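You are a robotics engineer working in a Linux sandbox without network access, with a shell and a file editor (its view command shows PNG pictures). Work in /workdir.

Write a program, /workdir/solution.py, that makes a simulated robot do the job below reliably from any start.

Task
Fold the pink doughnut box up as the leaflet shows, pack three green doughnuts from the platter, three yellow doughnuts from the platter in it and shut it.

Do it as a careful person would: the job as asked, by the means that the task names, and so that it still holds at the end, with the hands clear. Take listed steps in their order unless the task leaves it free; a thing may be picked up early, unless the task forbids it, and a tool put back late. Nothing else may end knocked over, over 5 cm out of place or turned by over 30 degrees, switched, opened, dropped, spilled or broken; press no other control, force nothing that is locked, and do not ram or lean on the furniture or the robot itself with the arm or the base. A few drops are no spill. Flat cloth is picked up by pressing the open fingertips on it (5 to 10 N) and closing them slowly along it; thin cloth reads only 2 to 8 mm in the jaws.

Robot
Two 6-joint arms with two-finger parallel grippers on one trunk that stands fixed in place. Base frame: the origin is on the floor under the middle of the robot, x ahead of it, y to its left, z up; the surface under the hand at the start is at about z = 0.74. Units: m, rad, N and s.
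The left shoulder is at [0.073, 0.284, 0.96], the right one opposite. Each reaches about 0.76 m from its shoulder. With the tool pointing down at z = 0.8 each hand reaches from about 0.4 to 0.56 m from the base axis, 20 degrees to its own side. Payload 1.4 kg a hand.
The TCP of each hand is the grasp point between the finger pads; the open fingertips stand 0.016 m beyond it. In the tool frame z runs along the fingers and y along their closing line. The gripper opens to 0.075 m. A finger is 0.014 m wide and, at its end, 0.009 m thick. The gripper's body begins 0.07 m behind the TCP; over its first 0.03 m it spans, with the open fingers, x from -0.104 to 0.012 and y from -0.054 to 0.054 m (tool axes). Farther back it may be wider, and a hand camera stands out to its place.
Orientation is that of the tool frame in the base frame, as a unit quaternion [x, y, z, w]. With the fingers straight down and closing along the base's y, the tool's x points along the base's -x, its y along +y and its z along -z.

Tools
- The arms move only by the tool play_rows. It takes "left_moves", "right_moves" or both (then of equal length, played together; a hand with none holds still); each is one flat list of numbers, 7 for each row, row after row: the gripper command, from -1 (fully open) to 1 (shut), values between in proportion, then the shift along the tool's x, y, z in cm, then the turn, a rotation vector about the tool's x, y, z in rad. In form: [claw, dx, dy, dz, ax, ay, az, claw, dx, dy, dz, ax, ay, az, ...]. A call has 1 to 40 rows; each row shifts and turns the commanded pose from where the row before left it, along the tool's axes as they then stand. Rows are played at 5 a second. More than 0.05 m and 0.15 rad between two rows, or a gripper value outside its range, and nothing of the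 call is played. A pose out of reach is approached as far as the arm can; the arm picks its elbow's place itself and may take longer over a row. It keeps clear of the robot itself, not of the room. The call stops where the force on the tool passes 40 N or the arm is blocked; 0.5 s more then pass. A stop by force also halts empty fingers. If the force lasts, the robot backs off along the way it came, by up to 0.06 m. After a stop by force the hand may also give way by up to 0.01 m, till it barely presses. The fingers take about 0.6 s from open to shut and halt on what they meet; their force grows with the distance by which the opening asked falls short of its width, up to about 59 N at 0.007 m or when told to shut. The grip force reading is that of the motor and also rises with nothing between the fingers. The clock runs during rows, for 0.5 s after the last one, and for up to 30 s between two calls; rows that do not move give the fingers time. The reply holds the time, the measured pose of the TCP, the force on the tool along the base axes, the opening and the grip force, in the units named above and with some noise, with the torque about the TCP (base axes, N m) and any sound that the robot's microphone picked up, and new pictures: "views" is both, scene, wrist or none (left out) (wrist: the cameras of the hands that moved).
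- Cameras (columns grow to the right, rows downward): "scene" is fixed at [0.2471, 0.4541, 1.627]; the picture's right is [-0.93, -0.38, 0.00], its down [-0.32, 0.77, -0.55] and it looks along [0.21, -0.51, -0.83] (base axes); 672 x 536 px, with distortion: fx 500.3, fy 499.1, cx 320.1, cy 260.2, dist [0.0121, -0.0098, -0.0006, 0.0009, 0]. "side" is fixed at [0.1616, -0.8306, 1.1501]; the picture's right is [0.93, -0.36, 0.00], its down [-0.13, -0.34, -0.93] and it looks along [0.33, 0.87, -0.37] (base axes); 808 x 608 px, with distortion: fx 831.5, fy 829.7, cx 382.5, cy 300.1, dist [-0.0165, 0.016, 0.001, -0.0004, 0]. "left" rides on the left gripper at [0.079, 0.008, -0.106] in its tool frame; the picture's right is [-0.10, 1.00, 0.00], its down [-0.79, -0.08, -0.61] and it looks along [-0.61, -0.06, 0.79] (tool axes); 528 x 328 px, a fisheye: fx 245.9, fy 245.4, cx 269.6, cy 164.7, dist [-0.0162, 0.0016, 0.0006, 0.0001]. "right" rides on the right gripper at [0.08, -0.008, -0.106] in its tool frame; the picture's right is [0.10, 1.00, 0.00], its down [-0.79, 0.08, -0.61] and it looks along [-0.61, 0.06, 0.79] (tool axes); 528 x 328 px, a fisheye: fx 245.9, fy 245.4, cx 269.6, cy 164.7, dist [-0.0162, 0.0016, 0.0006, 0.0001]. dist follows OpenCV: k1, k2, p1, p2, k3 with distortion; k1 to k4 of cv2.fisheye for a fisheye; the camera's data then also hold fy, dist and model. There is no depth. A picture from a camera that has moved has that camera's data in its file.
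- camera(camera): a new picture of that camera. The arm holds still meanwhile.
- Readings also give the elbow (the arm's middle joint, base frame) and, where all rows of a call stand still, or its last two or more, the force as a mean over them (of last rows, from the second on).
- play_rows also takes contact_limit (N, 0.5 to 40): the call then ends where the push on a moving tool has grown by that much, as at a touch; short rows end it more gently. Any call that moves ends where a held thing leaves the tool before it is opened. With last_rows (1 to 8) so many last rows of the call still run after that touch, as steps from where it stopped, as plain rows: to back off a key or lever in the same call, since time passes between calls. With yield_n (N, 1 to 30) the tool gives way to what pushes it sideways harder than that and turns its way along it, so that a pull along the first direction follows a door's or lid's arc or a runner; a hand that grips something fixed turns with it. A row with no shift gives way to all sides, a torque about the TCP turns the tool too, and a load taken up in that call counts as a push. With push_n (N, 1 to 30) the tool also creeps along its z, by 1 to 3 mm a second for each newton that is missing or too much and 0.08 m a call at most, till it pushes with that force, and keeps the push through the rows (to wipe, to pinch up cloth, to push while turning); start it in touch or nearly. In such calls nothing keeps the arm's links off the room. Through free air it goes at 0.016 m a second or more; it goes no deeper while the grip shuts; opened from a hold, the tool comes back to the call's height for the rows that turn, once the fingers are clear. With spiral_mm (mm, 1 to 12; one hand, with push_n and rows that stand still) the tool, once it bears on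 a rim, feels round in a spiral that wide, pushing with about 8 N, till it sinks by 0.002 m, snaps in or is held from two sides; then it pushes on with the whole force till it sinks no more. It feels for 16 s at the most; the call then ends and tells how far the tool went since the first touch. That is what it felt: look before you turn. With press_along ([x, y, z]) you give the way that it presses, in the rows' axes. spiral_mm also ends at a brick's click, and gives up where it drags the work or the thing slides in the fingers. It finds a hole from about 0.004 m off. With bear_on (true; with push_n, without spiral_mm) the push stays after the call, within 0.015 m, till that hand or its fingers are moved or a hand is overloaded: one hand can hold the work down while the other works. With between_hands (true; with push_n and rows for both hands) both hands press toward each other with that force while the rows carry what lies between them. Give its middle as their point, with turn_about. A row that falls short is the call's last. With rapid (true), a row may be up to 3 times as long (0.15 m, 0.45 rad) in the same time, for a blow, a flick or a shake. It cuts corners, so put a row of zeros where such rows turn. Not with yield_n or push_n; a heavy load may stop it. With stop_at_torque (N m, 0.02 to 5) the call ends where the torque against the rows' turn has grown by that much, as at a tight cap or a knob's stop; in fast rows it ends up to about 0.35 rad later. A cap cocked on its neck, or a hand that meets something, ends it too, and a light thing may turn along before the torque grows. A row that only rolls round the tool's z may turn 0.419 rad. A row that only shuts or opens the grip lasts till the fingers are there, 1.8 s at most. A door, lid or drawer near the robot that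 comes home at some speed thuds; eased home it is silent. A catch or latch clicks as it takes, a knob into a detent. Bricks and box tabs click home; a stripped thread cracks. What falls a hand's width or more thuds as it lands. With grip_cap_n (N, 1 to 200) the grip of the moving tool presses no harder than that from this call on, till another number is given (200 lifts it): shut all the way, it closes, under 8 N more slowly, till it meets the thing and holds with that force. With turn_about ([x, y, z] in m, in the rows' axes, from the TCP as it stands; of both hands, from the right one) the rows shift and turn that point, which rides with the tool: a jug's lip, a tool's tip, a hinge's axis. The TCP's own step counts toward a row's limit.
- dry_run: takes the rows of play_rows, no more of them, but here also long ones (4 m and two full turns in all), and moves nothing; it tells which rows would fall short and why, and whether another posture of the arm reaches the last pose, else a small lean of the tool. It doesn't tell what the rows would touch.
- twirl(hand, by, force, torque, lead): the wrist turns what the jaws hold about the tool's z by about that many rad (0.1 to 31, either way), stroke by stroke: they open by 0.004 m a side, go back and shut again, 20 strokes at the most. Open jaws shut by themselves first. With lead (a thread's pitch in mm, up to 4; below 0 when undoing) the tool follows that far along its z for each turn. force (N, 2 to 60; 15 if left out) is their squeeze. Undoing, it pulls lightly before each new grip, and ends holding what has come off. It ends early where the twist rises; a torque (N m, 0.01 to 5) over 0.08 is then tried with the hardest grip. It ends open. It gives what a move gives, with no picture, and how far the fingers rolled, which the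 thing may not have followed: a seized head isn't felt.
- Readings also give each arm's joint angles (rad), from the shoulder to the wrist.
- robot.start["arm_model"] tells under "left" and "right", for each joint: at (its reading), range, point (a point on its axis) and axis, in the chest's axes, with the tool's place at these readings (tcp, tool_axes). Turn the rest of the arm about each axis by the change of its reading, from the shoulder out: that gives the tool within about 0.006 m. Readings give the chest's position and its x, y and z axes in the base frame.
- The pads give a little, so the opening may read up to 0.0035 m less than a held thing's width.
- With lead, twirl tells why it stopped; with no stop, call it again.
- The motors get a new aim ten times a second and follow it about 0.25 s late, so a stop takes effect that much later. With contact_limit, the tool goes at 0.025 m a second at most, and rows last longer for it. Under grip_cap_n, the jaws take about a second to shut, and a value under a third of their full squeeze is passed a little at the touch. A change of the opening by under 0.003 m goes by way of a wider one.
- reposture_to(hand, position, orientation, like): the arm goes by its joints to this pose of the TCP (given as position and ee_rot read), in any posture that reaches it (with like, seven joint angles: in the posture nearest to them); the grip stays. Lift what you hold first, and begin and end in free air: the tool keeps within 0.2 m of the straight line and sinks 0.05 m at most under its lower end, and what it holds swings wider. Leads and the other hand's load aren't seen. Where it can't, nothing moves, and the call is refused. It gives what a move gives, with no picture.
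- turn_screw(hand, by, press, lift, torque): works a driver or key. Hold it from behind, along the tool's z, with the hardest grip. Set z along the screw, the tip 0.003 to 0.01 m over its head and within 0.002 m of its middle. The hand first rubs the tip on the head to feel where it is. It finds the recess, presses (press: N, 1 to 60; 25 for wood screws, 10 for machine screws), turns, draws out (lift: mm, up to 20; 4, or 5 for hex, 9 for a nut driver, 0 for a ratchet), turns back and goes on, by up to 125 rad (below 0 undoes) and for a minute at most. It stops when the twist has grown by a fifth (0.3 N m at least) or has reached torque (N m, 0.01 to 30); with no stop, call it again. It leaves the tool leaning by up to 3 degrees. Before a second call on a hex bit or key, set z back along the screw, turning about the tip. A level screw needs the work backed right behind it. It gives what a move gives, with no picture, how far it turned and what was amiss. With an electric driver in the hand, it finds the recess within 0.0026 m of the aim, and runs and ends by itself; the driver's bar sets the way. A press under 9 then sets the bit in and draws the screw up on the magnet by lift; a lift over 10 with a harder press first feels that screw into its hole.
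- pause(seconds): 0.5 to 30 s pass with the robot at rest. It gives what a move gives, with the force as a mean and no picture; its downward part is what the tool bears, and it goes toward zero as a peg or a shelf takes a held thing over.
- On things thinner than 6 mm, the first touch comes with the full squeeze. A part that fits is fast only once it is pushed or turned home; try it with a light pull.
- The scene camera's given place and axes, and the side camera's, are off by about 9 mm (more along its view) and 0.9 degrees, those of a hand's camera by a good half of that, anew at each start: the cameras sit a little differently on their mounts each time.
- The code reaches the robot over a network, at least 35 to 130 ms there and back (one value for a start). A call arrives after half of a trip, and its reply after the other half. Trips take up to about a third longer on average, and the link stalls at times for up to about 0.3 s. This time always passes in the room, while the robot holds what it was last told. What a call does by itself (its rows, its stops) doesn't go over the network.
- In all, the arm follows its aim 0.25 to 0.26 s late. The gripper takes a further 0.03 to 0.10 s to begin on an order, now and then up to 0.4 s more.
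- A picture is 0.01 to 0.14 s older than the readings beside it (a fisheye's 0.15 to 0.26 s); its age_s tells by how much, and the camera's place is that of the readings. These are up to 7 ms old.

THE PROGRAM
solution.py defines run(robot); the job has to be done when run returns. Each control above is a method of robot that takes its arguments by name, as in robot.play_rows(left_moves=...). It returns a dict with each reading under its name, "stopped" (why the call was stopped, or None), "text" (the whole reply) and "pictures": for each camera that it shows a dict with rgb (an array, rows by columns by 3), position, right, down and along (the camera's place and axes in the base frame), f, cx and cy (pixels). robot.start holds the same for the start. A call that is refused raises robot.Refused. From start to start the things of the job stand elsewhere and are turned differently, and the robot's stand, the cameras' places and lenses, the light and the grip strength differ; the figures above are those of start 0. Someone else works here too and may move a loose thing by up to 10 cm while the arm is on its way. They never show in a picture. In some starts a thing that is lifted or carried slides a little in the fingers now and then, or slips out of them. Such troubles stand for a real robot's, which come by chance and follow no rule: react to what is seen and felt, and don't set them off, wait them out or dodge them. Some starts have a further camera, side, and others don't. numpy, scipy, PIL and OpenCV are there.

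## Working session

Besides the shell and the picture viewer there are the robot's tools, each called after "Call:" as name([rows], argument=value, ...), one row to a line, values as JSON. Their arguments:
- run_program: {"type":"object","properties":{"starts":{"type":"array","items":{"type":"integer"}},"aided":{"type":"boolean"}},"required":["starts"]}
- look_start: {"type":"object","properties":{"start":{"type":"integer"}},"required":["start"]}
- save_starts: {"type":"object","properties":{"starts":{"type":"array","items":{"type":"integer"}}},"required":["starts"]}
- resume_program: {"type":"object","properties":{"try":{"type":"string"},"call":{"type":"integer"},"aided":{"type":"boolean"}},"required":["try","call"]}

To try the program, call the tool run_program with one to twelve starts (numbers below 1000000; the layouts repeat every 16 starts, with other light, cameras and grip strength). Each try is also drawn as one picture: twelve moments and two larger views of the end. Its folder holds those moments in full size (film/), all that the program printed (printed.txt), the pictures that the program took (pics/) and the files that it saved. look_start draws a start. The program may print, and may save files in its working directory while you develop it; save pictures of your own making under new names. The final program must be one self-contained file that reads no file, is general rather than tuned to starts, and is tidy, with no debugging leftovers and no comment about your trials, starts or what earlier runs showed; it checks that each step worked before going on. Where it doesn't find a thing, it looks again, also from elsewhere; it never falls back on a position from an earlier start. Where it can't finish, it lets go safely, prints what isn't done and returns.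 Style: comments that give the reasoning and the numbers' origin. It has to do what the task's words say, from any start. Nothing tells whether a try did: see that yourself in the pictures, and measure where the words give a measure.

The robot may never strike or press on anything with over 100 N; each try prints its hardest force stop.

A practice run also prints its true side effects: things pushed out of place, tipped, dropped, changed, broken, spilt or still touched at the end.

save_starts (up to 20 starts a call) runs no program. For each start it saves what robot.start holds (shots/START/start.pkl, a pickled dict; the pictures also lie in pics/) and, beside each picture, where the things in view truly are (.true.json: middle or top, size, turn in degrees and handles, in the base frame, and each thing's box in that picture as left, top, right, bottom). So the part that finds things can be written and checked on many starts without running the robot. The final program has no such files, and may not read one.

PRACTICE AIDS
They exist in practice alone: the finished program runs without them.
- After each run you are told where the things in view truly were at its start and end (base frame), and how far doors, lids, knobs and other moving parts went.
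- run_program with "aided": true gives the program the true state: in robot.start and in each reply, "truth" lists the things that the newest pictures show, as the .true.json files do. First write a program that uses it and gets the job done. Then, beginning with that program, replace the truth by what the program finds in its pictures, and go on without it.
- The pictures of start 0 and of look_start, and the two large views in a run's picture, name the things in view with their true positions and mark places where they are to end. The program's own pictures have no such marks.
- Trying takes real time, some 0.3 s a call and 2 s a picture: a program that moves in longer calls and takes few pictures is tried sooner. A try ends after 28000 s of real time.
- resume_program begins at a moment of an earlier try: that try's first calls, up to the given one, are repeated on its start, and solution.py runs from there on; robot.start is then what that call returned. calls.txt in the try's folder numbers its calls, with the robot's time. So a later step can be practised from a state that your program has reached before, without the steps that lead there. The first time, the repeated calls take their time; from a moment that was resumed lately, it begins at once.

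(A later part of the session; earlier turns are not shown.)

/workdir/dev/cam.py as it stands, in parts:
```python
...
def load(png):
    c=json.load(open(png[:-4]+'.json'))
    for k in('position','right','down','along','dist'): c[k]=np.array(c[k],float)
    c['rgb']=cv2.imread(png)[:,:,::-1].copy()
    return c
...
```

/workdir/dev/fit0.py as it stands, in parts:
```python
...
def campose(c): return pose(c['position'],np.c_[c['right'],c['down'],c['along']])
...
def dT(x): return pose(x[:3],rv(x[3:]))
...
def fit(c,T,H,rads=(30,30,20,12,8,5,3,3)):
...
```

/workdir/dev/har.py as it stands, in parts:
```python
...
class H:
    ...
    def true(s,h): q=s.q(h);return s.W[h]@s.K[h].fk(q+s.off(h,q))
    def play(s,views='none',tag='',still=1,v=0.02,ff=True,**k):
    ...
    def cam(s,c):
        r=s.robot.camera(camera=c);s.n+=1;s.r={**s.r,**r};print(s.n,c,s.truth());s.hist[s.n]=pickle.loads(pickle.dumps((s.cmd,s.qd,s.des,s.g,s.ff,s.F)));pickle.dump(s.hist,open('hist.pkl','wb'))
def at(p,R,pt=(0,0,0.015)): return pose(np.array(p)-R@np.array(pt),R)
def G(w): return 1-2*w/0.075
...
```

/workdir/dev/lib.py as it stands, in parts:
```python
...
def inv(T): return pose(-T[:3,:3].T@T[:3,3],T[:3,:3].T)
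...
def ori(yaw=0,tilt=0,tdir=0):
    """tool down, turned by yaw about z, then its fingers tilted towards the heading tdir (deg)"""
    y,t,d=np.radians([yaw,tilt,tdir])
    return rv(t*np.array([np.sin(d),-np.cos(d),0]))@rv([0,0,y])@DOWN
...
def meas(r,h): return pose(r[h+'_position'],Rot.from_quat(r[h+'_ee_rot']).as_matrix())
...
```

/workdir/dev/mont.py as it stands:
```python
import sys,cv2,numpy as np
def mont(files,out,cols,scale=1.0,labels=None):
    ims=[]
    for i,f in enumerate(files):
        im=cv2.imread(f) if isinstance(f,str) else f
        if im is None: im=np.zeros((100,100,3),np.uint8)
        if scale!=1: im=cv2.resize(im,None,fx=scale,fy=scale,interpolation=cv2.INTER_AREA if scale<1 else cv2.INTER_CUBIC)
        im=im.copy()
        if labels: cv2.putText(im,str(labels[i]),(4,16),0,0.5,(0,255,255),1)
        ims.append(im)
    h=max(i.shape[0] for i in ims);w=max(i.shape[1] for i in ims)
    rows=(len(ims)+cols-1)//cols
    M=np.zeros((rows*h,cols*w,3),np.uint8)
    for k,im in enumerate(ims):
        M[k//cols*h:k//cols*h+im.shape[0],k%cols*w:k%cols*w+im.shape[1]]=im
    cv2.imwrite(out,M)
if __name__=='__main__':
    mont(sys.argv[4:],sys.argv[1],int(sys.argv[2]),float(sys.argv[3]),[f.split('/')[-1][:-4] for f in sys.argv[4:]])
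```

```bash
cd /workdir; cat dev/lib.py dev/har.py dev/mock.py; cat solution.py
```

```text
import numpy as np, pickle
from scipy.spatial.transform import Rotation as Rot
np.set_printoptions(precision=4,suppress=True,linewidth=160)
def rv(v): return Rot.from_rotvec(v).as_matrix()
def logR(R): return Rot.from_matrix(R).as_rotvec()
def pose(p,R):
    T=np.eye(4);T[:3,:3]=R;T[:3,3]=p;return T
def inv(T): return pose(-T[:3,:3].T@T[:3,3],T[:3,:3].T)
DOWN=np.diag([-1.,1,-1])
def ori(yaw=0,tilt=0,tdir=0):
    """tool down, turned by yaw about z, then its fingers tilted towards the heading tdir (deg)"""
    y,t,d=np.radians([yaw,tilt,tdir])
    return rv(t*np.array([np.sin(d),-np.cos(d),0]))@rv([0,0,y])@DOWN
J=[0,1,3,4,5,6]
class Kin:
    def __init__(s,m,chest=(0,0,0.96)):
        s.at=np.array(m['at'])[J];s.rng=np.array(m['range'])[J]
        s.pt=np.array(m['point'])[J]+chest;s.ax=np.array(m['axis'])[J];s.ax/=np.linalg.norm(s.ax,axis=1)[:,None]
        U,_,V=np.linalg.svd(np.array(m['tool_axes']).T)
        s.T0=pose(np.array(m['tcp'])+chest,U@V)
    def fk(s,q,full=False):
        T=np.eye(4);P=[];A=[]
        for i in range(6):
            P.append(T[:3,:3]@s.pt[i]+T[:3,3]);A.append(T[:3,:3]@s.ax[i])
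            R=rv(s.ax[i]*(q[i]-s.at[i]));T=T@pose(s.pt[i]-R@s.pt[i],R)
        T=T@s.T0
        return (T,np.array(P),np.array(A)) if full else T
    def ik(s,T,q,n=40):
        q=np.array(q,float)
        for _ in range(n):
            C,P,A=s.fk(q,True)
            e=np.r_[T[:3,3]-C[:3,3],0.2*logR(T[:3,:3]@C[:3,:3].T)]
            if np.linalg.norm(e)<1e-5:break
            Jm=np.r_[np.cross(A,C[:3,3]-P).T,0.2*A.T]
            d=np.linalg.solve(Jm.T@Jm+1e-5*np.eye(6),Jm.T@e)
            q=np.clip(q+d*min(1,0.4/np.abs(d).max()),s.rng[:,0],s.rng[:,1])
        return q,np.linalg.norm(e)
def meas(r,h): return pose(r[h+'_position'],Rot.from_quat(r[h+'_ee_rot']).as_matrix())
def interp(A,B,t):
    return pose(A[:3,3]+(B[:3,3]-A[:3,3])*t,A[:3,:3]@rv(t*logR(A[:3,:3].T@B[:3,:3])))
from lib import *
import os,time
def grav(K,q):
    T,P,A=K.fk(q,True)
    cs=[(P[1]+P[2])/2,(P[2]+P[3])/2,(P[3]+P[4])/2,P[5],P[5]+0.05*T[:3,2]];ms=[1.2,1.0,0.45,0.4,0.7]
    return np.array([sum(m*np.cross(c-P[i],[0,0,-9.81])@A[i] for k,(c,m) in enumerate(zip(cs,ms)) if k+1>=i) for i in range(6)])
def dT(x): return pose(x[:3],rv(x[3:]))
FR=np.array([0.004,0.013,0.011,0.008,0.007,0.006])
def short(n): return ''.join(w[0] for w in n.split()[3:])+('' if not n.endswith('lid') else 'id')
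class H:
    """dev harness, works in the frame of the box at the start"""
    def __init__(s,robot,start,state=None):
        s.robot=robot;s.r=robot.start
        D=pickle.load(open('/workdir/dev/cal.pkl','rb'));C=pickle.load(open('/workdir/dev/calp.pkl','rb'))
        s.K={h:D[start,h][0] for h in('left','right')};s.p={h:C[start,h] for h in s.K}
        s.B0=D[start,'left'][1];s.B=s.B0.copy();s.B[2,3]=0.74
        s.W={h:inv(s.B)@s.B0@dT(s.p[h][2])@inv(s.B0) for h in s.K}
        s.cmd={h:meas(s.r,h) for h in s.K};s.qd={h:s.q(h) for h in s.K};s.des={h:s.true(h) for h in s.K};s.g={h:-1. for h in s.K};s.ff={h:np.zeros(6) for h in s.K}
        s.n=0;s.hist={};s.F={}
        if state:
            run,n=state;s.cmd,s.qd,s.des,s.g,s.ff,s.F=pickle.load(open(f'/workdir/runs/{run}/hist.pkl','rb'))[n];s.n=n
    def q(s,h): return np.array(s.r[h+'_joint angles'])[J]
    def off(s,h,q): return s.p[h][0]+s.p[h][3]*grav(s.K[h],q)/10
    def true(s,h): q=s.q(h);return s.W[h]@s.K[h].fk(q+s.off(h,q))
    def play(s,views='none',tag='',still=1,v=0.02,ff=True,**k):
        paths={h:k.pop(h) for h in s.K if h in k};R={}
        for h,path in paths.items():
            K=s.K[h];rows=[];A=s.des[h];g0=s.g[h]
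            F0=s.F.get(h,np.zeros(3))
            for T,g,*F in path:
                F=np.array(F[0] if F else [0,0,0.])
                n=int(max(1,np.ceil(np.linalg.norm(F-F0)/1.5),np.ceil(np.linalg.norm(T[:3,3]-A[:3,3])/v),np.ceil(np.linalg.norm(logR(A[:3,:3].T@T[:3,:3]))/0.11)))
                for i in range(1,n+1):
                    Q=interp(A,T,i/n);o=s.off(h,s.qd[h]);q,e=K.ik(inv(s.W[h])@Q,s.qd[h]+o);q=q-o
                    if e>2e-3: print('unreach',h,tag,round(e,3),q)
                    if ff: s.ff[h]=np.clip(s.ff[h]+3*(q-s.qd[h]),-FR,FR)
                    C,P,Ax=K.fk(q,True);tau=np.cross(Ax,C[:3,3]+0.015*C[:3,2]-P)@(s.B[:3,:3]@(F0+(F-F0)*i/n))
                    s.qd[h]=q;C=K.fk(q+s.ff[h]+tau/[80,80,80,10,10,10]);D=inv(s.cmd[h])@C;s.cmd[h]=C
                    rows.append([g0+(g-g0)*i/n,*(100*D[:3,3]),*logR(D[:3,:3])])
                A=T;g0=g;F0=F;s.F[h]=F
            s.des[h]=A;s.g[h]=g0;R[h]=rows
        n=max(len(r) for r in R.values())+(still if views=='none' else 2)
        for h in R: R[h]+=[[s.g[h],0,0,0,0,0,0]]*(n-len(R[h]))
        for a in range(0,n,40):
            s.r=s.robot.play_rows(**{h+'_moves':[float(x) for r in R[h][a:a+40] for x in r] for h in R},views=views if a+40>=n else 'none',**k);s.n+=1
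            if s.r['stopped']: print('STOP',s.r['stopped'])
            for l in s.r['text'].split('\n'):
                if not l.startswith(('clock','left_','right_','chest','head','left joints allow','right joints allow')): print('  TXT',l)
        s.hist[s.n]=pickle.loads(pickle.dumps((s.cmd,s.qd,s.des,s.g,s.ff,s.F)));pickle.dump(s.hist,open('hist.pkl','wb'))
        if tag:
            o=f'{s.n} {tag}'
            for h in R:
                T=s.true(h);tip=T[:3,3]+0.015*T[:3,2];d=s.des[h][:3,3]+0.015*s.des[h][:3,2]
                o+=f" {h[0]} tip{(tip*1e3).round(0).astype(int).tolist()} e{((tip-d)*1e3).round(0).astype(int).tolist()} r{np.degrees(logR(T[:3,:3]@s.des[h][:3,:3].T)).round().astype(int).tolist()} F{wf(s,h).tolist()} w{s.r[h+'_grip_width']*1e3:.0f}"
            print(o,s.truth() if views!='none' else '',[l for l in s.r['text'].split('\n') if 'sound' in l or 'heard' in l] or '')
        return s.r
    def truth(s):
        o=''
        for t in s.r.get('truth',[]):
            if t['name']=='pink doughnut box':
                p=inv(s.B)@np.r_[t['centre'],1];o+=f" box{(p[:3]*1e3).round().astype(int).tolist()} y{t['yaw']:.0f} t{t['tilt']}"
            if 'now' in t and abs(t['now'])>0.5: o+=f" {short(t['name'])}={t['now']:.0f}"
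        return o
    def cam(s,c):
        r=s.robot.camera(camera=c);s.n+=1;s.r={**s.r,**r};print(s.n,c,s.truth());s.hist[s.n]=pickle.loads(pickle.dumps((s.cmd,s.qd,s.des,s.g,s.ff,s.F)));pickle.dump(s.hist,open('hist.pkl','wb'))
def at(p,R,pt=(0,0,0.015)): return pose(np.array(p)-R@np.array(pt),R)
def G(w): return 1-2*w/0.075
def wf(s,h):
    """force at the fingertip from the motors' lag"""
    K=s.K[h];q=s.q(h);qc=K.ik(s.cmd[h],q)[0];T,P,A=K.fk(q,True);tip=T[:3,3]+0.015*T[:3,2]
    tau=(q-qc)*[80,80,80,10,10,10];Jm=np.cross(A,tip-P);sg=np.array([.5,1.2,1.2,.08,.08,.07])
    F=np.linalg.lstsq(Jm/sg[:,None],tau/sg,rcond=None)[0]
    return (s.B[:3,:3].T@F).round(1)
import sys,os,runpy
sys.path.insert(0,'/workdir/dev')
from lib import *
class Mock:
    class Refused(Exception): pass
    def __init__(s,n):
        s.start=pickle.load(open(f'/workdir/shots/{n}/start.pkl','rb'));s.r=dict(s.start,text='')
        s.K={h:Kin(s.start['arm_model'][h]) for h in('left','right')};s.T={h:meas(s.r,h) for h in s.K};s.q={h:s.K[h].at for h in s.K}
    def play_rows(s,**k):
        for h in s.K:
            for r in np.reshape(k.get(h+'_moves',[]),(-1,7)):
                if np.linalg.norm(r[1:4])>5 or np.linalg.norm(r[4:])>0.15: print('MOCK row too long')
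                s.T[h]=s.T[h]@pose(r[1:4]/100,rv(r[4:]));s.q[h],e=s.K[h].ik(s.T[h],s.q[h])
            s.r[h+'_joint angles']=np.insert(s.q[h],2,0)
        return dict(s.r)
    def camera(s,**k): return {}
os.makedirs('/tmp/mock',exist_ok=True);os.chdir('/tmp/mock')
runpy.run_path('/workdir/solution.py')['run'](Mock(int(sys.argv[1])))
import sys,os; sys.path.insert(0,'/workdir/dev')
from har import *
def run(robot):
    if robot.start['left_position'][1]>0: return tips(robot)
    s=H(robot,0)
    Rr=ori(40,30,30);Rl=ori(-90,0,-90);Y=0.05;pt=(0,0.0035,0.016)
    L=lambda x,z,F:(at([x,Y,z],Rl,pt),1,F)
    s.play(left=[L(-0.17,0.1,(0,0,0))],right=[(at([0.04,-0.06,0.10],Rr),1)],tag='pre')
    s.play(right=[(at([0.04,-0.06,0.005],Rr),1),(at([0.04,-0.06,0.005],Rr),1,(0,0,-14))],left=[L(-0.165,0.01,(0,0,0))],tag='press')
    s.play(left=[L(-0.163,0,(0,0,-3))],tag='down',v=0.004)
    s.play(left=[L(-0.158,0,(6,0,-2))],tag='in',v=0.002)
    for a in (5,10,20,35,50,70,90):
        c,n=np.cos(np.radians(a)),np.sin(np.radians(a));f=6 if a<15 else 3 if a<30 else 0
        s.play(left=[L(-0.109-0.049*c,min(0.049*n,0.03),(f*c,0,-f*n+1))],tag=f'up{a}',v=0.002,views='wrist')
    s.play(left=[L(-0.165,0.03,(0,0,0))],tag='back',v=0.01,views='both')
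def tips(robot):
    s=H(robot,3);log=[]
    s.play(left=[(at([0.03,0.05,0.12],ori(-30)),1)],right=[(at([-0.02,-0.45,0.22],ori(0)),1)])
    for t,d in[(0,0),(8,60),(16,60),(25,60),(35,60),(45,60),(8,-120),(20,-120),(35,-120),(10,-30),(25,-30),(10,150),(20,150)]:
        R=ori(-30,t,d)
        s.play(left=[(at([0.03,0.03,0.02],R),1)])
        r=s.play(left=[(at([0.03,0.03,0.002],R),1,(0,0,-2))],views='wrist',v=0.005);log.append((t,d,r,s.true('left'),wf(s,'left')))
        s.play(left=[(at([0.03,0.03,0.025],R),1)])
    pickle.dump(log,open('log.pkl','wb'))
```

View /workdir/start0/pics/000_scene.png

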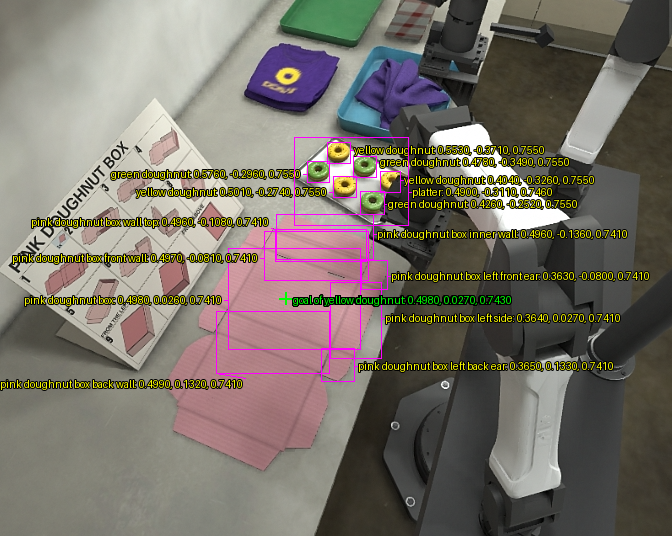

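View /workdir/start0/pics/000_side.png

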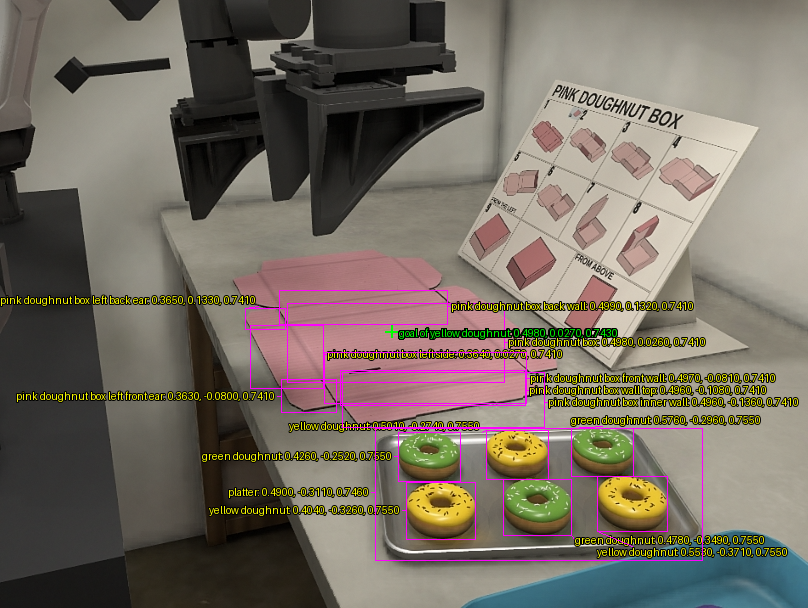

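```bash
cd /workdir; cat dev/cam.py dev/fit0.py dev/fit3.py dev/fing.py
```

```text
import numpy as np, cv2, json, pickle
def load(png):
    c=json.load(open(png[:-4]+'.json'))
    for k in('position','right','down','along','dist'): c[k]=np.array(c[k],float)
    c['rgb']=cv2.imread(png)[:,:,::-1].copy()
    return c
def project(c,P):
    P=np.asarray(P,float)-c['position']
    x=P@c['right'];y=P@c['down'];z=P@c['along']
    d=c['dist']
    if c['model']=='fisheye':
        r=np.hypot(x,y)+1e-12;t=np.arctan2(r,z);t2=t*t
        td=t*(1+t2*(d[0]+t2*(d[1]+t2*(d[2]+t2*d[3]))))
        u=td*x/r;v=td*y/r
    else:
        z=np.maximum(z,1e-3)
        a=x/z;b=y/z;r2=np.minimum(a*a+b*b,1.5)
        k=1+r2*(d[0]+r2*(d[1]+r2*d[4]))
        u=a*k+2*d[2]*a*b+d[3]*(r2+2*a*a);v=b*k+d[2]*(r2+2*b*b)+2*d[3]*a*b
    return np.stack([c['f']*u+c['cx'],c['fy']*v+c['cy']],-1)
def topview(c,centre,yaw,xr,yr,res,z=0.743):
    """rows: -x box (far at the top), cols: -y box (left at left) as the robot sees it"""
    xs=np.arange(xr[1],xr[0],-res);ys=np.arange(yr[1],yr[0],-res)
    X,Y=np.meshgrid(xs,ys,indexing='ij')
    co,s=np.cos(yaw),np.sin(yaw)
    P=np.stack([centre[0]+co*X-s*Y,centre[1]+s*X+co*Y,np.full_like(X,z)],-1)
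    uv=project(c,P).astype(np.float32)
    return cv2.remap(c['rgb'],uv[...,0],uv[...,1],cv2.INTER_CUBIC)
from cam import *
from lib import *
from scipy.ndimage import map_coordinates
# half outline (x>=0) from front to lid
H=np.array([(0.1045,-0.184),(0.1045,-0.133),(0.108,-0.131),(0.110,-0.137),(0.146,-0.137),(0.157,-0.118),(0.158,-0.079),(0.158,0.079),(0.157,0.118),(0.146,0.136),(0.110,0.136),(0.106,0.134),(0.1155,0.141),(0.1265,0.152),(0.136,0.166),(0.1445,0.183),(0.1445,0.262),(0.105,0.278),(0.104,0.284),(0.099,0.285),(0.088,0.324)])
def outline(H): return np.r_[H,H[::-1]*[-1,1]]
def pink(rgb):
    a=cv2.GaussianBlur(rgb.astype(np.float32),(0,0),0.7)
    return (a[...,0]-a[...,1])/(a[...,0]+a[...,1]+30), a.mean(2)
def samples(H,step=0.006):
    O=outline(H);S=[]
    for i in range(len(O)):
        a,b=O[i],O[(i+1)%len(O)];L=np.linalg.norm(b-a)
        if L<0.012: continue
        n=max(1,int((L-0.006)/step))
        for t in (0.003+(np.arange(n)+.5)/n*(L-0.006))/L: S.append((i,t))
    return np.array(S)
def pts(H,S):
    O=outline(H);i=S[:,0].astype(int);a=O[i];b=O[(i+1)%len(O)]
    d=(b-a)/np.linalg.norm(b-a,axis=1)[:,None]
    z=np.zeros((len(S),1))
    return np.c_[a+(b-a)*S[:,1:],z+0.001],np.c_[d[:,1],-d[:,0],z]
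def campose(c): return pose(c['position'],np.c_[c['right'],c['down'],c['along']])
def proj(c,T,P):
    return project({**c,'position':T[:3,3],'right':T[:3,0],'down':T[:3,1],'along':T[:3,2]},P)
def dT(x): return pose(x[:3],rv(x[3:]))
def search(c,T,P,N,rad):
    if 'pk' not in c: c['pk'],c['lum']=pink(c['rgb'])
    u=proj(c,T,P);t=proj(c,T,P+0.001*np.cross([0,0,1],N))-u;n=np.c_[t[:,1],-t[:,0]];n/=np.linalg.norm(n,axis=1)[:,None]
    n*=np.sign(((proj(c,T,P+0.001*N)-u)*n).sum(1))[:,None]
    s=np.arange(-rad-3,rad+3.01,0.5)
    g=u[:,None]+n[:,None]*s[None,:,None]
    v=map_coordinates(c['pk'],[g[...,1],g[...,0]],order=1,cval=np.nan);l=map_coordinates(c['lum'],[g[...,1],g[...,0]],order=1,cval=0)
    d=np.nan_to_num(v[:,:-6]-v[:,6:]);d[np.minimum(l[:,:-6],l[:,6:])<60]=0
    k=np.clip(d.argmax(1),1,d.shape[1]-2);r=np.arange(len(k))
    a,b,e=d[r,k-1],d[r,k],d[r,k+1];off=np.clip(0.5*(a-e)/np.minimum(a-2*b+e,-1e-6),-1,1)
    ok=(b>0.04)&(l[r,np.minimum(k+9,len(s)-1)]>60)
    return u+n*(s[k+3]+0.5*off)[:,None],n,ok
def fit(c,T,H,rads=(30,30,20,12,8,5,3,3)):
    S=samples(H);P,N=pts(H,S)
    for rad in rads:
        m,n,ok=search(c,T,P,N,rad)
        for it in range(4):
            f=lambda x:((proj(c,T@dT(x),P[ok])-m[ok])*n[ok]).sum(1)
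            r=f(np.zeros(6));Jm=np.array([(f(1e-5*e)-r)/1e-5 for e in np.eye(6)]).T
            w=1/(1+(r/(0.15*rad))**2)
            T=T@dT(-np.linalg.solve(Jm.T@(Jm*w[:,None])+np.diag([1e4]*3+[1e3]*3)*rad/3,Jm.T@(w*r)))
    return T,S[ok],m[ok],n[ok],r
if __name__=='__main__':
    import glob
    from scipy.optimize import least_squares
    V=[]
    for i in (0,1,2,6,8,9,11,12,14,15):
        c=load(f'../shots/{i}/pics/000_scene.png');b=json.load(open(f'../shots/{i}/pics/000_scene.true.json'))['things'][0]
        B=pose(np.array(b['centre'])+[0,0,0.0005],rv([0,0,np.radians(b['yaw'])]));T0=inv(B)@campose(c)
        V.append([c,T0,T0,1])
    B=pose([0.498,0.0262,0.7415],rv([0,0,np.radians(-0.7)]))
    for f in sorted(glob.glob('../runs/003_start0/pics/*left.png')):
        c=load(f);T0=inv(B)@campose(c);V.append([c,T0,T0,0])
    for rep in range(3):
        F=[fit(v[0],v[2],H,*([(3,3)] if rep else [])) for v in V]
        nH=H.size
        def res(x):
            h=H+x[:nH].reshape(-1,2);o=[x[:nH]/0.003]
            for k,(v,f) in enumerate(zip(V,F)):
                T=f[0]@dT(x[nH+6*k:nH+6*k+6]);P,_=pts(h,f[1])
                o.append(((proj(v[0],T,P)-f[2])*f[3]).sum(1)/0.5)
                if v[3]:
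                    D=inv(v[1])@T;o.append(D[:3,3]/0.007*0.3)
            return np.concatenate(o)
        x=least_squares(res,np.zeros(nH+6*len(V)),loss='soft_l1',x_scale=1e-3,max_nfev=6).x
        H=H+x[:nH].reshape(-1,2)
        for k,v in enumerate(V): v[2]=F[k][0]@dT(x[nH+6*k:nH+6*k+6])
    print(H.round(4).tolist())
    for v,f in zip(V,F):
        print(v[3],len(f[4]),'%.2f'%np.median(abs(f[4])),((v[2][:3,3]-v[1][:3,3])*1e3).round(1),np.degrees(logR(v[2][:3,:3]@v[1][:3,:3].T)).round(2))
    res=0.0004;xs=np.arange(0.18,-0.18,-res);ys=np.arange(0.34,-0.2,-res);X,Y=np.meshgrid(xs,ys,indexing='ij')
    acc=0
    for v in [V[k] for k in(0,1,5,7)]:
        uv=proj(v[0],v[2],np.stack([X,Y,X*0+0.001],-1)).astype(np.float32)
        acc=acc+cv2.remap(v[0]['rgb'],uv[...,0],uv[...,1],cv2.INTER_CUBIC)/4
    g=acc.mean(2)
    from scipy.signal import find_peaks
    for nm,prof,ax in(('y base',g[abs(xs)<0.09].mean(0),ys),('y side',g[abs(abs(xs)-0.125)<0.01].mean(0),ys),('x base',g[:,abs(ys)<0.06].mean(1),xs),('x lid',g[:,abs(ys-.21)<0.04].mean(1),xs),('x slot',g[:,abs(ys+.0755)<0.001].mean(1),xs)):
        print(nm,ax[find_peaks(-prof,prominence=4)[0]])
    im=np.clip(acc[:,:,::-1]*2-200,0,255).astype(np.uint8).copy()
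    for p in outline(H): cv2.circle(im,(int((0.34-p[1])/res),int((0.18-p[0])/res)),2,(255,0,0),-1)
    cv2.imwrite('../view/a.png',im)
from fit2 import *
from fing import apex,rays
keys=list(D)
obs={}
for key in keys:
    K,B,V=D[key];o=[]
    for v in V:
        if v['w']<0.03: continue
        for sy in(-1,1):
            u=proj(v['c'],v['X'],np.array([[0.007,sy*(v['w']/2+0.002),0.014]]))[0];a=apex(v['c'],u)
            if a is not None and np.linalg.norm(a-u)<16: o.append((sy,round(v['w'],3),*a))
    o=np.array(o);obs[key]=[]
    for sy in(-1,1):
        for lo,hi in((0.03,0.04),(0.07,0.08)):
            k=(o[:,0]==sy)&(o[:,1]>lo)&(o[:,1]<hi)
            if k.any(): obs[key].append((sy,np.median(o[k,1]),np.median(o[k,2:],0)))
    pass
G={k:[grav(D[k][0],v['q']) for v in D[k][2]] for k in keys}
def res(x,pr=True):
    tip=x[:3];out=[]
    for n,key in enumerate(keys):
        K,B,V=D[key];p=x[3+24*n:27+24*n].reshape(4,6);X0=np.mean([v['X'] for v in V],0);X0[:3,:3]=Rot.from_matrix(X0[:3,:3]).as_matrix();X=X0@dT(p[1])
        for v,g in zip(V,G[key]):
            T=B@dT(p[2])@inv(B)@K.fk(v['q']+p[0]+p[3]*g/10)@X;Tm=v['T'];t=inv(X0)[:3,3]
            out.append(np.r_[(T[:3,3]+T[:3,:3]@t-Tm[:3,3]-Tm[:3,:3]@t)*1e3,np.degrees(logR(T[:3,:3]@Tm[:3,:3].T))*3])
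        for sy,w,a in obs[key]: out.append((proj(V[0]['c'],X,np.array([[tip[0],sy*(w/2+tip[1]),tip[2]]]))[0]-a)/0.3)
        out.append((p/np.array([[.05]*6,[.004]*3+[.007]*3,[.0004,.0004,.0003,1e-4,1e-4,.005],[.01,.02,.02,.1,.1,.1]])).ravel())
    return np.concatenate(out)
x=np.r_[0.007,0.002,0.014,np.zeros(24*4)]
for it in range(5):
    r=res(x);Jm=np.array([(res(x+1e-6*e)-r)/1e-6 for e in np.eye(len(x))]).T
    w=1/(1+(r/(30 if it<2 else 2))**2);x=x-np.linalg.solve(Jm.T@(Jm*w[:,None]),Jm.T@(w*r))
print(np.sqrt((res(x)**2).mean()))
print(x[:3]);C={}
for n,key in enumerate(keys):
    p=x[3+24*n:27+24*n].reshape(4,6);print(key);print(p.round(3));C[key]=p
pickle.dump(C,open('calp.pkl','wb'))
from fit0 import *
from mont import mont
def rays(c,uv):
    uv=np.asarray(uv,float).reshape(-1,1,2);K=np.array([[c['f'],0,c['cx']],[0,c['fy'],c['cy']],[0,0,1]])
    p=(cv2.fisheye.undistortPoints(uv,K,np.array(c['dist'],float)) if c['model']=='fisheye' else cv2.undistortPoints(uv,K,np.array(c['dist'],float))).reshape(-1,2)
    d=np.c_[p,np.ones(len(p))];return d/np.linalg.norm(d,axis=1)[:,None]
def apex(c,u):
    g=c['rgb'].astype(np.float32).mean(2);s=4;R=18
    x0,y0=int(u[0])-R,int(u[1])-R
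    w=cv2.resize(g[y0:y0+2*R+12,x0:x0+2*R],None,fx=s,fy=s,interpolation=cv2.INTER_CUBIC)
    lo,hi=np.percentile(w,3),np.percentile(w,60)
    m=(w<(lo+hi)/2).astype(np.uint8);n,L,st,_=cv2.connectedComponentsWithStats(m)
    k=1+st[1:,4].argmax();yy,xx=np.nonzero(L==k);t=yy.min()
    if t<3 or hi-lo<40: return None
    return np.array([x0+(xx[yy<t+4].mean()+.5)/s-.5,y0+t/s-.5])
if __name__=='__main__':
  out=[]
  for s in range(16):
    st=pickle.load(open(f'../shots/{s}/start.pkl','rb'))
    for h in('left','right'):
        c=st['pictures'][h];K=Kin(st['arm_model'][h]);X=inv(K.T0)@campose(c)
        tp=np.array([[0.006,-0.0385,0.016],[0.006,0.0385,0.016]]);U=proj(c,X,tp)
        a=[apex(c,u) for u in U]
        if a[0] is None or a[1] is None: continue
        d=rays(c,a)@X[:3,:3].T
        t=np.linalg.lstsq(np.c_[-d[0],d[1]],[0,0.077,0],rcond=None)[0]
        m=X[:3,3]+(t[0]*d[0]+t[1]*d[1])/2;out.append(m)
        if s<3: print(s,h,X[:3,3],c['f'],m)
  out=np.array(out);print(len(out),np.median(out,0),out.mean(0),out.std(0))
  ims=[];res=0.00025
  for s,h,cam,sy in((0,'right','side',-1),(14,'right','side',-1),(7,'right','side',-1)):
    st=pickle.load(open(f'../shots/{s}/start.pkl','rb'));c=st['pictures'][cam];T=inv(meas(st,h))@campose(c)
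    X,Z=np.meshgrid(np.arange(0.04,-0.13,-res),np.arange(-0.13,0.04,res))
    uv=proj(c,T,np.stack([X,X*0+sy*0.04,Z],-1)).astype(np.float32)
    im=cv2.remap(c['rgb'],uv[...,0],uv[...,1],cv2.INTER_CUBIC)[:,:,::-1];im=(255*(im/255.)**0.5).astype(np.uint8).copy()
    im[::40,::4]=(0,0,255);im[::4,::40]=(0,0,255);cv2.circle(im,(160,520),3,(0,255,0),-1)
    ims.append(im)
  mont(ims,'../view/a.png',3)
```

```bash
cd /workdir/dev; cat > t1.py <<'E'
from fit0 import *
H=np.array([[0.1032,-0.1832],[0.1062,-0.133],[0.108,-0.131],[0.11,-0.1364],[0.1455,-0.1364],[0.155,-0.1178],[0.155,-0.079],[0.1577,-0.078],[0.1577,0.078],[0.155,0.079],[0.155,0.1178],[0.1455,0.1364],[0.1102,0.1364],[0.106,0.134],[0.1161,0.1404],[0.127,0.1515],[0.1367,0.1657],[0.1453,0.1833],[0.1453,0.2622],[0.1052,0.2782],[0.104,0.284],[0.0997,0.285],[0.0879,0.3255]])
L=pickle.load(open('../runs/013_start3/log.pkl','rb'))
C=pickle.load(open('calp.pkl','rb'))[3,'left']
for t,d,r,T,F in L:
    c=dict(r['pictures']['left'])
    for k in('position','right','down','along','dist'): c[k]=np.array(c[k],float)
    X=inv(meas(r,'left'))@campose(c)@dT(C[1])
    T0=T@X;T0[2,3]-=0.0015
    Tf,S,m,n,res=fit(c,T0,H,(12,8,5,3,3))
    Tt=Tf@inv(X);Tt[2,3]+=0.0015
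    tip=Tt[:3,3]+0.015*Tt[:3,2];tip0=T[:3,3]+0.015*T[:3,2]
    print(t,d,'n',len(res),'%.2f'%np.median(abs(res)),'tip cam',(tip*1e3).round(1),'kin',(tip0*1e3).round(1),'down in tool',(-Tt[2,:3]).round(2),F, r['left_grip_width'])
E
python3 t1.py; python3 - <<'E'
import json
for t in json.load(open('/workdir/shots/0/pics/000_scene.true.json'))['things'][:7]: print(t)
E
```

```text
0 0 n 75 0.19 tip cam [28.2 32.3  2.9] kin [27.5 29.5  2.4] down in tool [0.01 0.   1.  ] [ 0.4 -0.1  5.1] 0.0
8 60 n 76 0.10 tip cam [28.6 31.9  4. ] kin [28.3 30.3  3.1] down in tool [ 0.01 -0.15  0.99] [-0.1 -0.6  5.1] 0.0
16 60 n 74 0.13 tip cam [27.3 32.1  4.5] kin [27.6 31.3  4. ] down in tool [ 0.01 -0.28  0.96] [-0.3 -0.6  4. ] 0.0
25 60 n 75 0.08 tip cam [25.9 30.4  5.7] kin [25.9 29.7  5. ] down in tool [ 0.01 -0.43  0.9 ] [-1.  -1.2  4.5] 0.0
35 60 n 47 0.08 tip cam [33.6 27.8  5.8] kin [32.8 25.8  6.8] down in tool [ 0.03 -0.58  0.81] [-0.7 -1.2  3.9] 0.0
45 60 n 43 0.08 tip cam [35.8 28.4  7.9] kin [33.1 27.4  7.4] down in tool [ 0.02 -0.72  0.7 ] [-0.8 -0.5  3.3] 0.0
8 -120 n 80 0.14 tip cam [31.2 32.1  3.4] kin [30.4 31.4  2.6] down in tool [0.02 0.14 0.99] [0.6 0.3 5.3] 0.0
20 -120 n 86 0.18 tip cam [33.1 31.2  4.9] kin [32.6 30.9  3.4] down in tool [0.03 0.34 0.94] [1.  0.7 4.6] 0.0
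35 -120 n 78 0.15 tip cam [35.8 30.3  6.7] kin [35.2 30.4  5.9] down in tool [0.04 0.56 0.83] [0.4 0.8 3.1] 0.0
10 -30 n 83 0.11 tip cam [28.  32.7  3.9] kin [25.8 31.2  3.2] down in tool [ 0.18 -0.    0.98] [-0.5  0.1  6.6] 0.0
25 -30 n 86 0.12 tip cam [25.1 32.9  5.8] kin [23.8 32.2  4.9] down in tool [0.42 0.01 0.91] [-3.1  1.5 11.3] 0.0
10 150 n 77 0.11 tip cam [32.6 30.4  3.6] kin [31.6 28.8  3.2] down in tool [-0.15 -0.01  0.99] [ 1.1 -0.7  4.9] 0.0
20 150 n 94 0.13 tip cam [33.6 29.9  4.6] kin [32.4 28.7  4.1] down in tool [-0.31 -0.02  0.95] [ 1.6 -0.9  4.5] 0.0
{'name': 'pink doughnut box', 'centre': [0.498, 0.026, 0.741], 'size': [0.218, 0.163, 0.003], 'yaw': -1.0, 'tilt': 0, 'foot_top_z': [0.74, 0.743], 'box': [228, 248, 360, 349]}
{'name': 'green doughnut', 'centre': [0.426, -0.252, 0.755], 'size': [0.056, 0.056, 0.023], 'yaw': 73.0, 'tilt': 0, 'foot_top_z': [0.744, 0.767], 'box': [360, 191, 384, 214]}
{'name': 'pink doughnut box inside', 'top': [0.498, 0.027, 0.743], 'size': [0.191, 0.126], 'yaw': -1.0}
{'name': 'green doughnut', 'centre': [0.478, -0.349, 0.755], 'size': [0.056, 0.056, 0.023], 'yaw': -74.0, 'tilt': 0, 'foot_top_z': [0.744, 0.767], 'box': [353, 156, 376, 177]}
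{'name': 'green doughnut', 'centre': [0.576, -0.296, 0.755], 'size': [0.056, 0.056, 0.023], 'yaw': -3.0, 'tilt': 0, 'foot_top_z': [0.744, 0.767], 'box': [307, 161, 329, 182]}
{'name': 'yellow doughnut', 'centre': [0.553, -0.371, 0.755], 'size': [0.056, 0.056, 0.023], 'yaw': 68.0, 'tilt': 0, 'foot_top_z': [0.744, 0.767], 'box': [327, 142, 350, 163]}
{'name': 'yellow doughnut', 'centre': [0.501, -0.274, 0.755], 'size': [0.056, 0.056, 0.023], 'yaw': -145.0, 'tilt': 0, 'foot_top_z': [0.744, 0.767], 'box': [333, 176, 356, 197]}
```

```bash
cd /workdir; python3 - <<'E'
s=open('dev/har.py').read()
s=s.replace("F0=s.F.get(h,np.zeros(3))","F0=s.F.get(h,np.array([0,0,0,0,0,0.015]))")
s=s.replace("F=np.array(F[0] if F else [0,0,0.])","F=np.r_[F[0] if F else [0,0,0.],F[1] if len(F)>1 else [0,0,0.015]]")
s=s.replace("np.linalg.norm(F-F0)/1.5","np.linalg.norm(F-F0)/4")
s=s.replace("tau=np.cross(Ax,C[:3,3]+0.015*C[:3,2]-P)@(s.B[:3,:3]@(F0+(F-F0)*i/n))","f=F0+(F-F0)*i/n;tau=np.cross(Ax,C[:3,3]+C[:3,:3]@f[3:]-P)@(s.B[:3,:3]@f[:3])")
s=s.replace("w{s.r[h+'_grip_width']*1e3:.0f}\"","w{s.r[h+'_grip_width']*1e3:.1f} g{s.r[h+'_grasp_force']:.0f}\"")
s=s.replace("{t['now']:.0f}","{t['now']:.1f}")
open('dev/har.py','w').write(s)
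E
cat > solution.py <<'E'
import sys,os; sys.path.insert(0,'/workdir/dev')
from har import *
def run(robot):
    s=H(robot,3);Y=0.0;N=22
    def L(a,w,z,g,F,xi=0.093):
        pt=(0,-w/2,0.015);R=ori(-90,a,0)
        lift=max(0,0.006*np.sin(np.radians(a)))
        return (at([xi,Y,z+lift],R,pt),g,F,(0,-w/2-0.003,0.015))
    s.play(left=[L(-3,0.072,0.08,G(.072),(0,0,0))],right=[(at([-0.02,-0.45,0.22],ori(0)),1)],tag='pre')
    s.play(left=[L(-3,0.072,0.015,G(.072),(0,0,0))],tag='low',views='wrist')
    s.play(left=[L(-4,0.072,0.003,G(.072),(0,0,-3)),L(-4,0.072,0.003,G(.072),(0,0,-N))],tag='press',v=0.005,views='wrist')
    s.play(left=[L(-4,0.065,0.003,1,(0,0,-N))]*6,tag='pinch',grip_cap_n=7,views='wrist')
    for a in (0,3,6,10,15,22,30):
        w=s.r['left_grip_width']
        s.play(left=[L(a,w,0.003,1,(0,0,-N))],tag=f'roll{a}',v=0.002,views='wrist')
E
python3 dev/mock.py 3 2>&1 | tail -5
```

```text
9 roll15 l tip[75, 6, -46] e[-54, 6, -60] r[-1, 11, 1] F[0.0, 0.0, 0.0] w74.9 g0  
  TXT 
10 roll22 l tip[57, 11, -45] e[-70, 11, -64] r[0, 14, 1] F[0.0, 0.0, 0.0] w74.9 g0  
  TXT 
11 roll30 l tip[40, 18, -46] e[-85, 18, -71] r[1, 18, 0] F[0.0, 0.0, 0.0] w74.9 g0  
```

Call:
run_program(starts=[3], aided=true)

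```text
start 3: the program ran to its end; ended at 25 s after 11 calls; force stops 0; side effects: box is still touched; picture: runs/014_start3/film.png
truly, at the start (base frame, m): pink doughnut box middle [0.355, 0.124, 0.741], turned -8.0 degrees; green doughnut middle [0.46, -0.286, 0.755], turned -77.0 degrees; pink doughnut box inside top [0.356, 0.126, 0.743], turned -8.0 degrees; green doughnut middle [0.464, -0.13, 0.755], turned -1.0 degrees; green doughnut middle [0.384, -0.206, 0.755], turned -148.0 degrees; yellow doughnut middle [0.462, -0.208, 0.755], turned 141.0 degrees; yellow doughnut middle [0.382, -0.284, 0.755], turned -6.0 degrees; yellow doughnut middle [0.386, -0.128, 0.755], turned 70.0 degrees; platter middle [0.423, -0.207, 0.746], turned 179.0 degrees; pink doughnut box left front ear middle [0.209, 0.035, 0.741], turned to -0.0 degrees (shut 90.0, open 0.0); pink doughnut box front wall middle [0.341, 0.018, 0.741], turned to -0.0 degrees (shut 90.0, open 0.0); pink doughnut box wall top middle [0.338, -0.009, 0.741], turned to -0.0 degrees (shut 90.0, open 0.0); pink doughnut box inner wall middle [0.334, -0.036, 0.741], turned to -0.0 degrees (shut 90.0, open 0.0); pink doughnut box left side middle [0.223, 0.141, 0.741], turned to 0.0 degrees (shut 90.0, open 0.0); pink doughnut box right front ear middle [0.474, 0.0, 0.741], turned to -0.0 degrees (shut 90.0, open 0.0); pink doughnut box left back ear middle [0.237, 0.246, 0.741], turned to 0.0 degrees (shut 90.0, open 0.0)
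truly, at the end (base frame, m): pink doughnut box middle [0.364, 0.122, 0.741], turned -7.0 degrees; green doughnut middle [0.46, -0.286, 0.755], turned -77.0 degrees; pink doughnut box inside top [0.364, 0.124, 0.743], turned -7.0 degrees; green doughnut middle [0.464, -0.13, 0.755], turned -1.0 degrees; green doughnut middle [0.384, -0.206, 0.755], turned -148.0 degrees; yellow doughnut middle [0.462, -0.208, 0.755], turned 141.0 degrees; yellow doughnut middle [0.382, -0.284, 0.755], turned -6.0 degrees; yellow doughnut middle [0.386, -0.128, 0.755], turned 70.0 degrees; pink doughnut box right side middle [0.496, 0.106, 0.742], turned to 0.7 degrees (shut 90.0, open 0.0); pink doughnut box right front ear middle [0.484, 0.0, 0.742], turned to -0.0 degrees (shut 90.0, open 0.0); pink doughnut box right back ear middle [0.508, 0.212, 0.742], turned to 0.4 degrees (shut 90.0, open 0.0); pink doughnut box front wall middle [0.351, 0.016, 0.742], turned to 0.2 degrees (shut 90.0, open 0.0); pink doughnut box back wall middle [0.376, 0.227, 0.741], turned to 0.0 degrees (shut 90.0, open 0.0); pink doughnut box wall top middle [0.348, -0.011, 0.742], turned to -0.0 degrees (shut 90.0, open 0.0); pink doughnut box inner wall middle [0.345, -0.039, 0.742], turned to -0.0 degrees (shut 90.0, open 0.0); box leaflet middle [0.666, 0.098, 0.873], turned -96.0 degrees
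truly, parts that move: pink doughnut box left front ear turns from 90 (shut) to 0 (open) degrees: -0 at the start, -0 to -0 on the way, -0 at the end; pink doughnut box front wall turns from 90 (shut) to 0 (open) degrees: -0 at the start, -0 to 0.3 on the way, 0.2 at the end; pink doughnut box wall top turns from 90 (shut) to 0 (open) degrees: -0 at the start, -0 to -0 on the way, -0 at the end; pink doughnut box inner wall turns from 90 (shut) to 0 (open) degrees: -0 at the start, -0 to -0 on the way, -0 at the end; pink doughnut box left side turns from 90 (shut) to 0 (open) degrees: 0 at the start, 0 to 0 on the way, 0 at the end; pink doughnut box right front ear turns from 90 (shut) to 0 (open) degrees: -0 at the start, -0 to -0 on the way, -0 at the end; pink doughnut box left back ear turns from 90 (shut) to 0 (open) degrees: 0 at the start, 0 to 0 on the way, 0 at the end; pink doughnut box right side turns from 90 (shut) to 0 (open) degrees: 0 at the start, 0 to 1.6 on the way, 0.7 at the end
1 pre l tip[132, 0, 79] e[3, 0, 0] r[0, 0, 0] F[-0.2, -0.4, 1.4] w72.0 g0 r tip[-19, -451, 221] e[1, -1, 1] r[0, 0, 0] F[-0.3, 0.3, 1.1] w0.0 g42  
2 low l tip[130, 3, 13] e[1, 3, 0] r[0, 0, 0] F[-0.2, -0.4, 2.2] w72.0 g0  box[0, 0, 1] y-8 t0 
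3 press l tip[130, -1, -5] e[1, -1, -5] r[0, -1, 0] F[-2.6, -0.2, 20.9] w71.1 g0  box[0, 0, 1] y-8 t0 
4 pinch l tip[132, -4, -3] e[6, -4, -4] r[-1, -2, 0] F[-2.2, 0.3, 18.9] w54.2 g15  box[2, -1, 1] y-8 t0 rs=1.6 
5 roll0 l tip[122, -2, -1] e[2, -2, -4] r[-1, -1, 0] F[-2.2, -0.0, 17.9] w23.6 g1  box[4, 0, 1] y-7 t0 rs=0.9 
6 roll3 l tip[110, -4, -1] e[5, -4, -5] r[-1, -2, 0] F[-0.2, -0.1, 17.7] w0.2 g0  box[6, -1, 1] y-7 t0 rs=0.7 
7 roll6 l tip[107, -4, -1] e[14, -4, -5] r[-2, -3, 0] F[2.3, 0.4, 15.2] w0.2 g0  box[6, -1, 1] y-7 t0 rs=0.7 
8 roll10 l tip[106, -3, -1] e[13, -3, -5] r[-1, -3, 0] F[2.7, 0.6, 14.7] w0.2 g0  box[6, -1, 1] y-7 t0 rs=0.7 
9 roll15 l tip[104, -3, -1] e[11, -3, -6] r[-2, -3, 0] F[4.1, 0.7, 13.2] w0.2 g0  box[6, -1, 1] y-7 t0 rs=0.7 
STOP stopped in row 4 (left hand): the arm was blocked (hand on something outside); the commanded pose is now the measured one
  TXT stops so far: 1
  TXT stopped in row 4 (left hand): the arm was blocked (hand on something outside); the commanded pose is now the measured one
10 roll22 l tip[113, -2, 5] e[20, -2, 0] r[-1, -4, 0] F[6.6, 1.4, 13.2] w0.2 g0  box[9, -1, 1] y-7 t0 rs=0.7 
  TXT stops so far: 1
11 roll30 l tip[112, -1, 5] e[19, -1, -1] r[0, -3, 0] F[7.9, 2.1, 12.3] w0.2 g0  box[9, -1, 1] y-7 t0 rs=0.7
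```

```bash
cd /workdir/dev; cat z.py; python3 z.py 014_start3 left 2 1.6 0 0 528 328 0:4:1
```

```text
import sys,glob,cv2,numpy as np
from mont import mont
# z.py run cam cols scale [x0 y0 x1 y1] [first:last:step]
run,cam,cols,sc=sys.argv[1],sys.argv[2],int(sys.argv[3]),float(sys.argv[4])
a=sys.argv[5:];sl=slice(None)
if a and ':' in a[-1]: sl=slice(*[int(x) if x else None for x in a.pop().split(':')])
fs=[f for f in sorted(glob.glob(f'/workdir/runs/{run}/pics/*_{cam}.png')) if '/000_' not in f][sl]
ims=[cv2.imread(f) for f in fs]
if a: x0,y0,x1,y1=map(int,a);ims=[i[y0:y1,x0:x1] for i in ims]
mont(ims,'/workdir/view/a.png',cols,sc,[f.split('/')[-1][:3] for f in fs])
```

View /workdir/view/a.png

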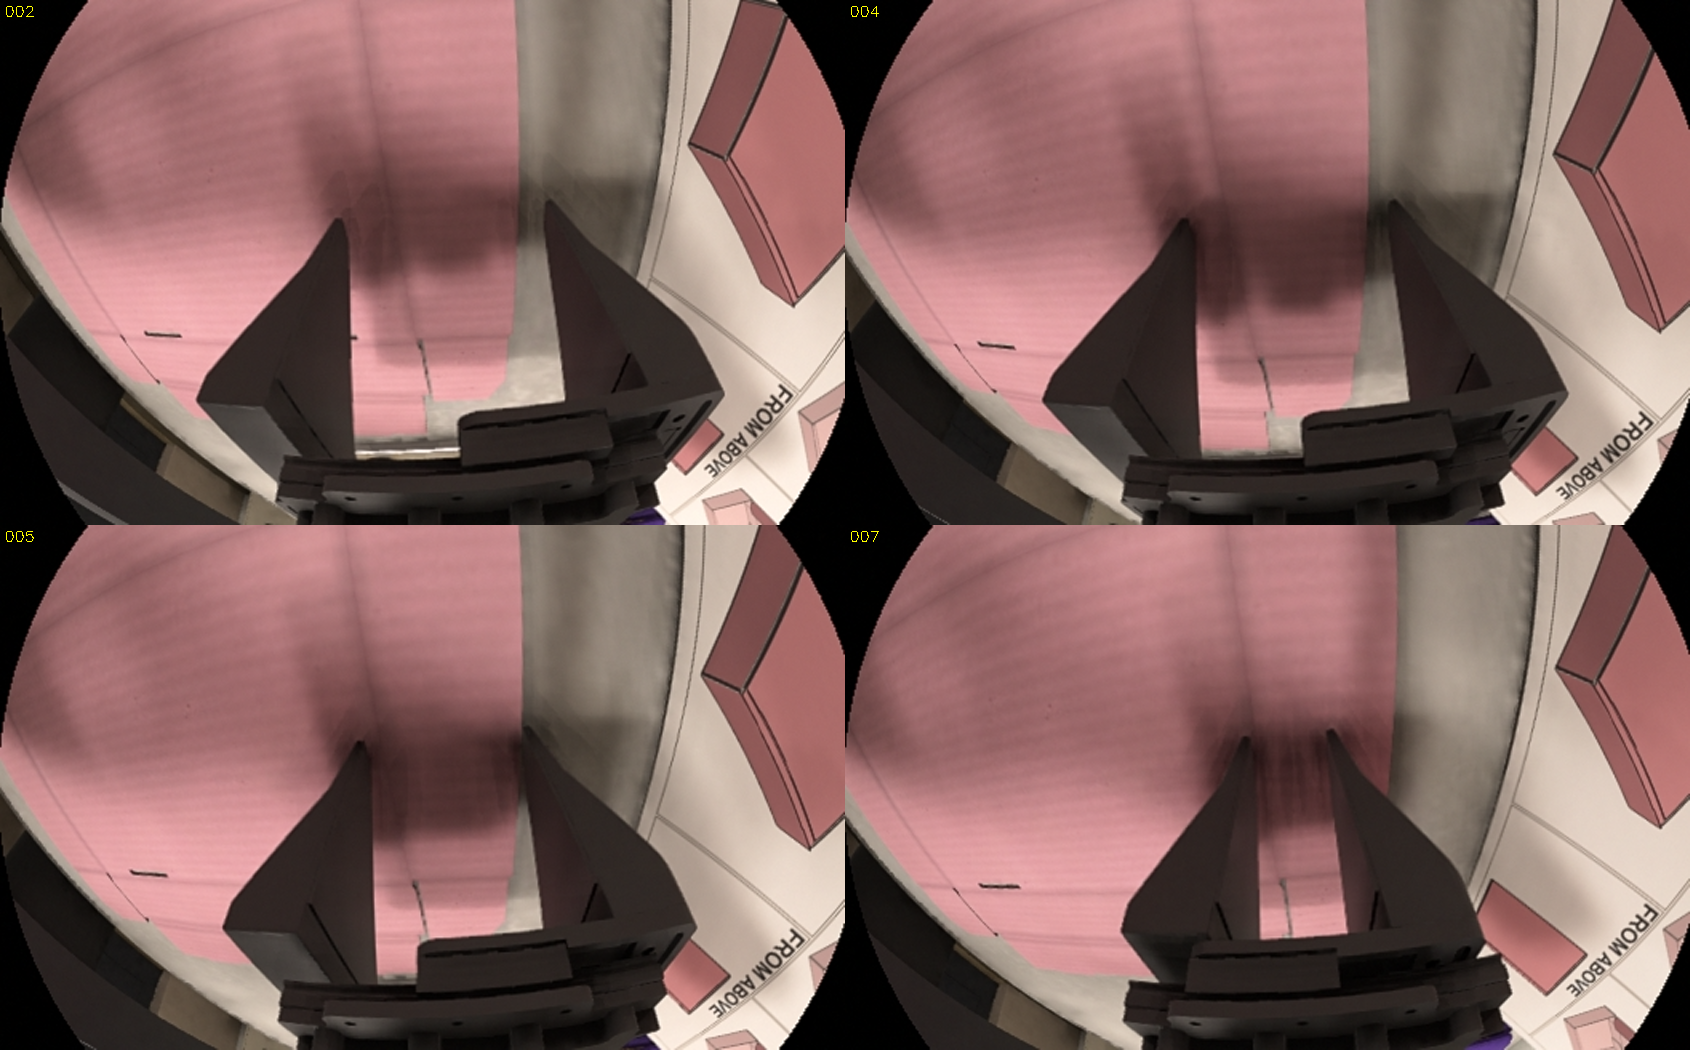

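```bash
cd /workdir; cat > solution.py <<'E'
import sys,os; sys.path.insert(0,'/workdir/dev')
from har import *
def run(robot):
    s=H(robot,0)
    Rr=ori(40,30,30);w=0.03;Rl=ori(0,12,-90);pt=(0,w/2,0.015);X=-0.02
    L=lambda y,z,F:(at([X,y,z],Rl,pt),G(w),F,pt)
    s.play(left=[L(0.335,0.1,(0,0,0))],right=[(at([0.0,-0.06,0.10],Rr),1)],tag='pre')
    s.play(right=[(at([0.0,-0.06,0.005],Rr),1),(at([0.0,-0.06,0.005],Rr),1,(0,0,-10))],left=[L(0.332,0.012,(0,0,0))],tag='press')
    s.play(left=[L(0.331,0.001,(0,0,-2))],tag='down',v=0.004)
    s.play(left=[L(0.3255,0.001,(0,-4,-1))],tag='in',v=0.002,views='wrist')
    for a in (4,10,20,30,45,60):
        c,n=np.cos(np.radians(a)),np.sin(np.radians(a));f=4 if a<15 else 2 if a<40 else 0
        s.play(left=[L(0.131+0.1945*c,0.1945*n,(0,-f*c,-f*n+0.5))],tag=f'up{a}',v=0.006,views='wrist')
    s.cam('side')
E
python3 dev/mock.py 0 2>&1 | grep -c unreach
```

```text
0
```

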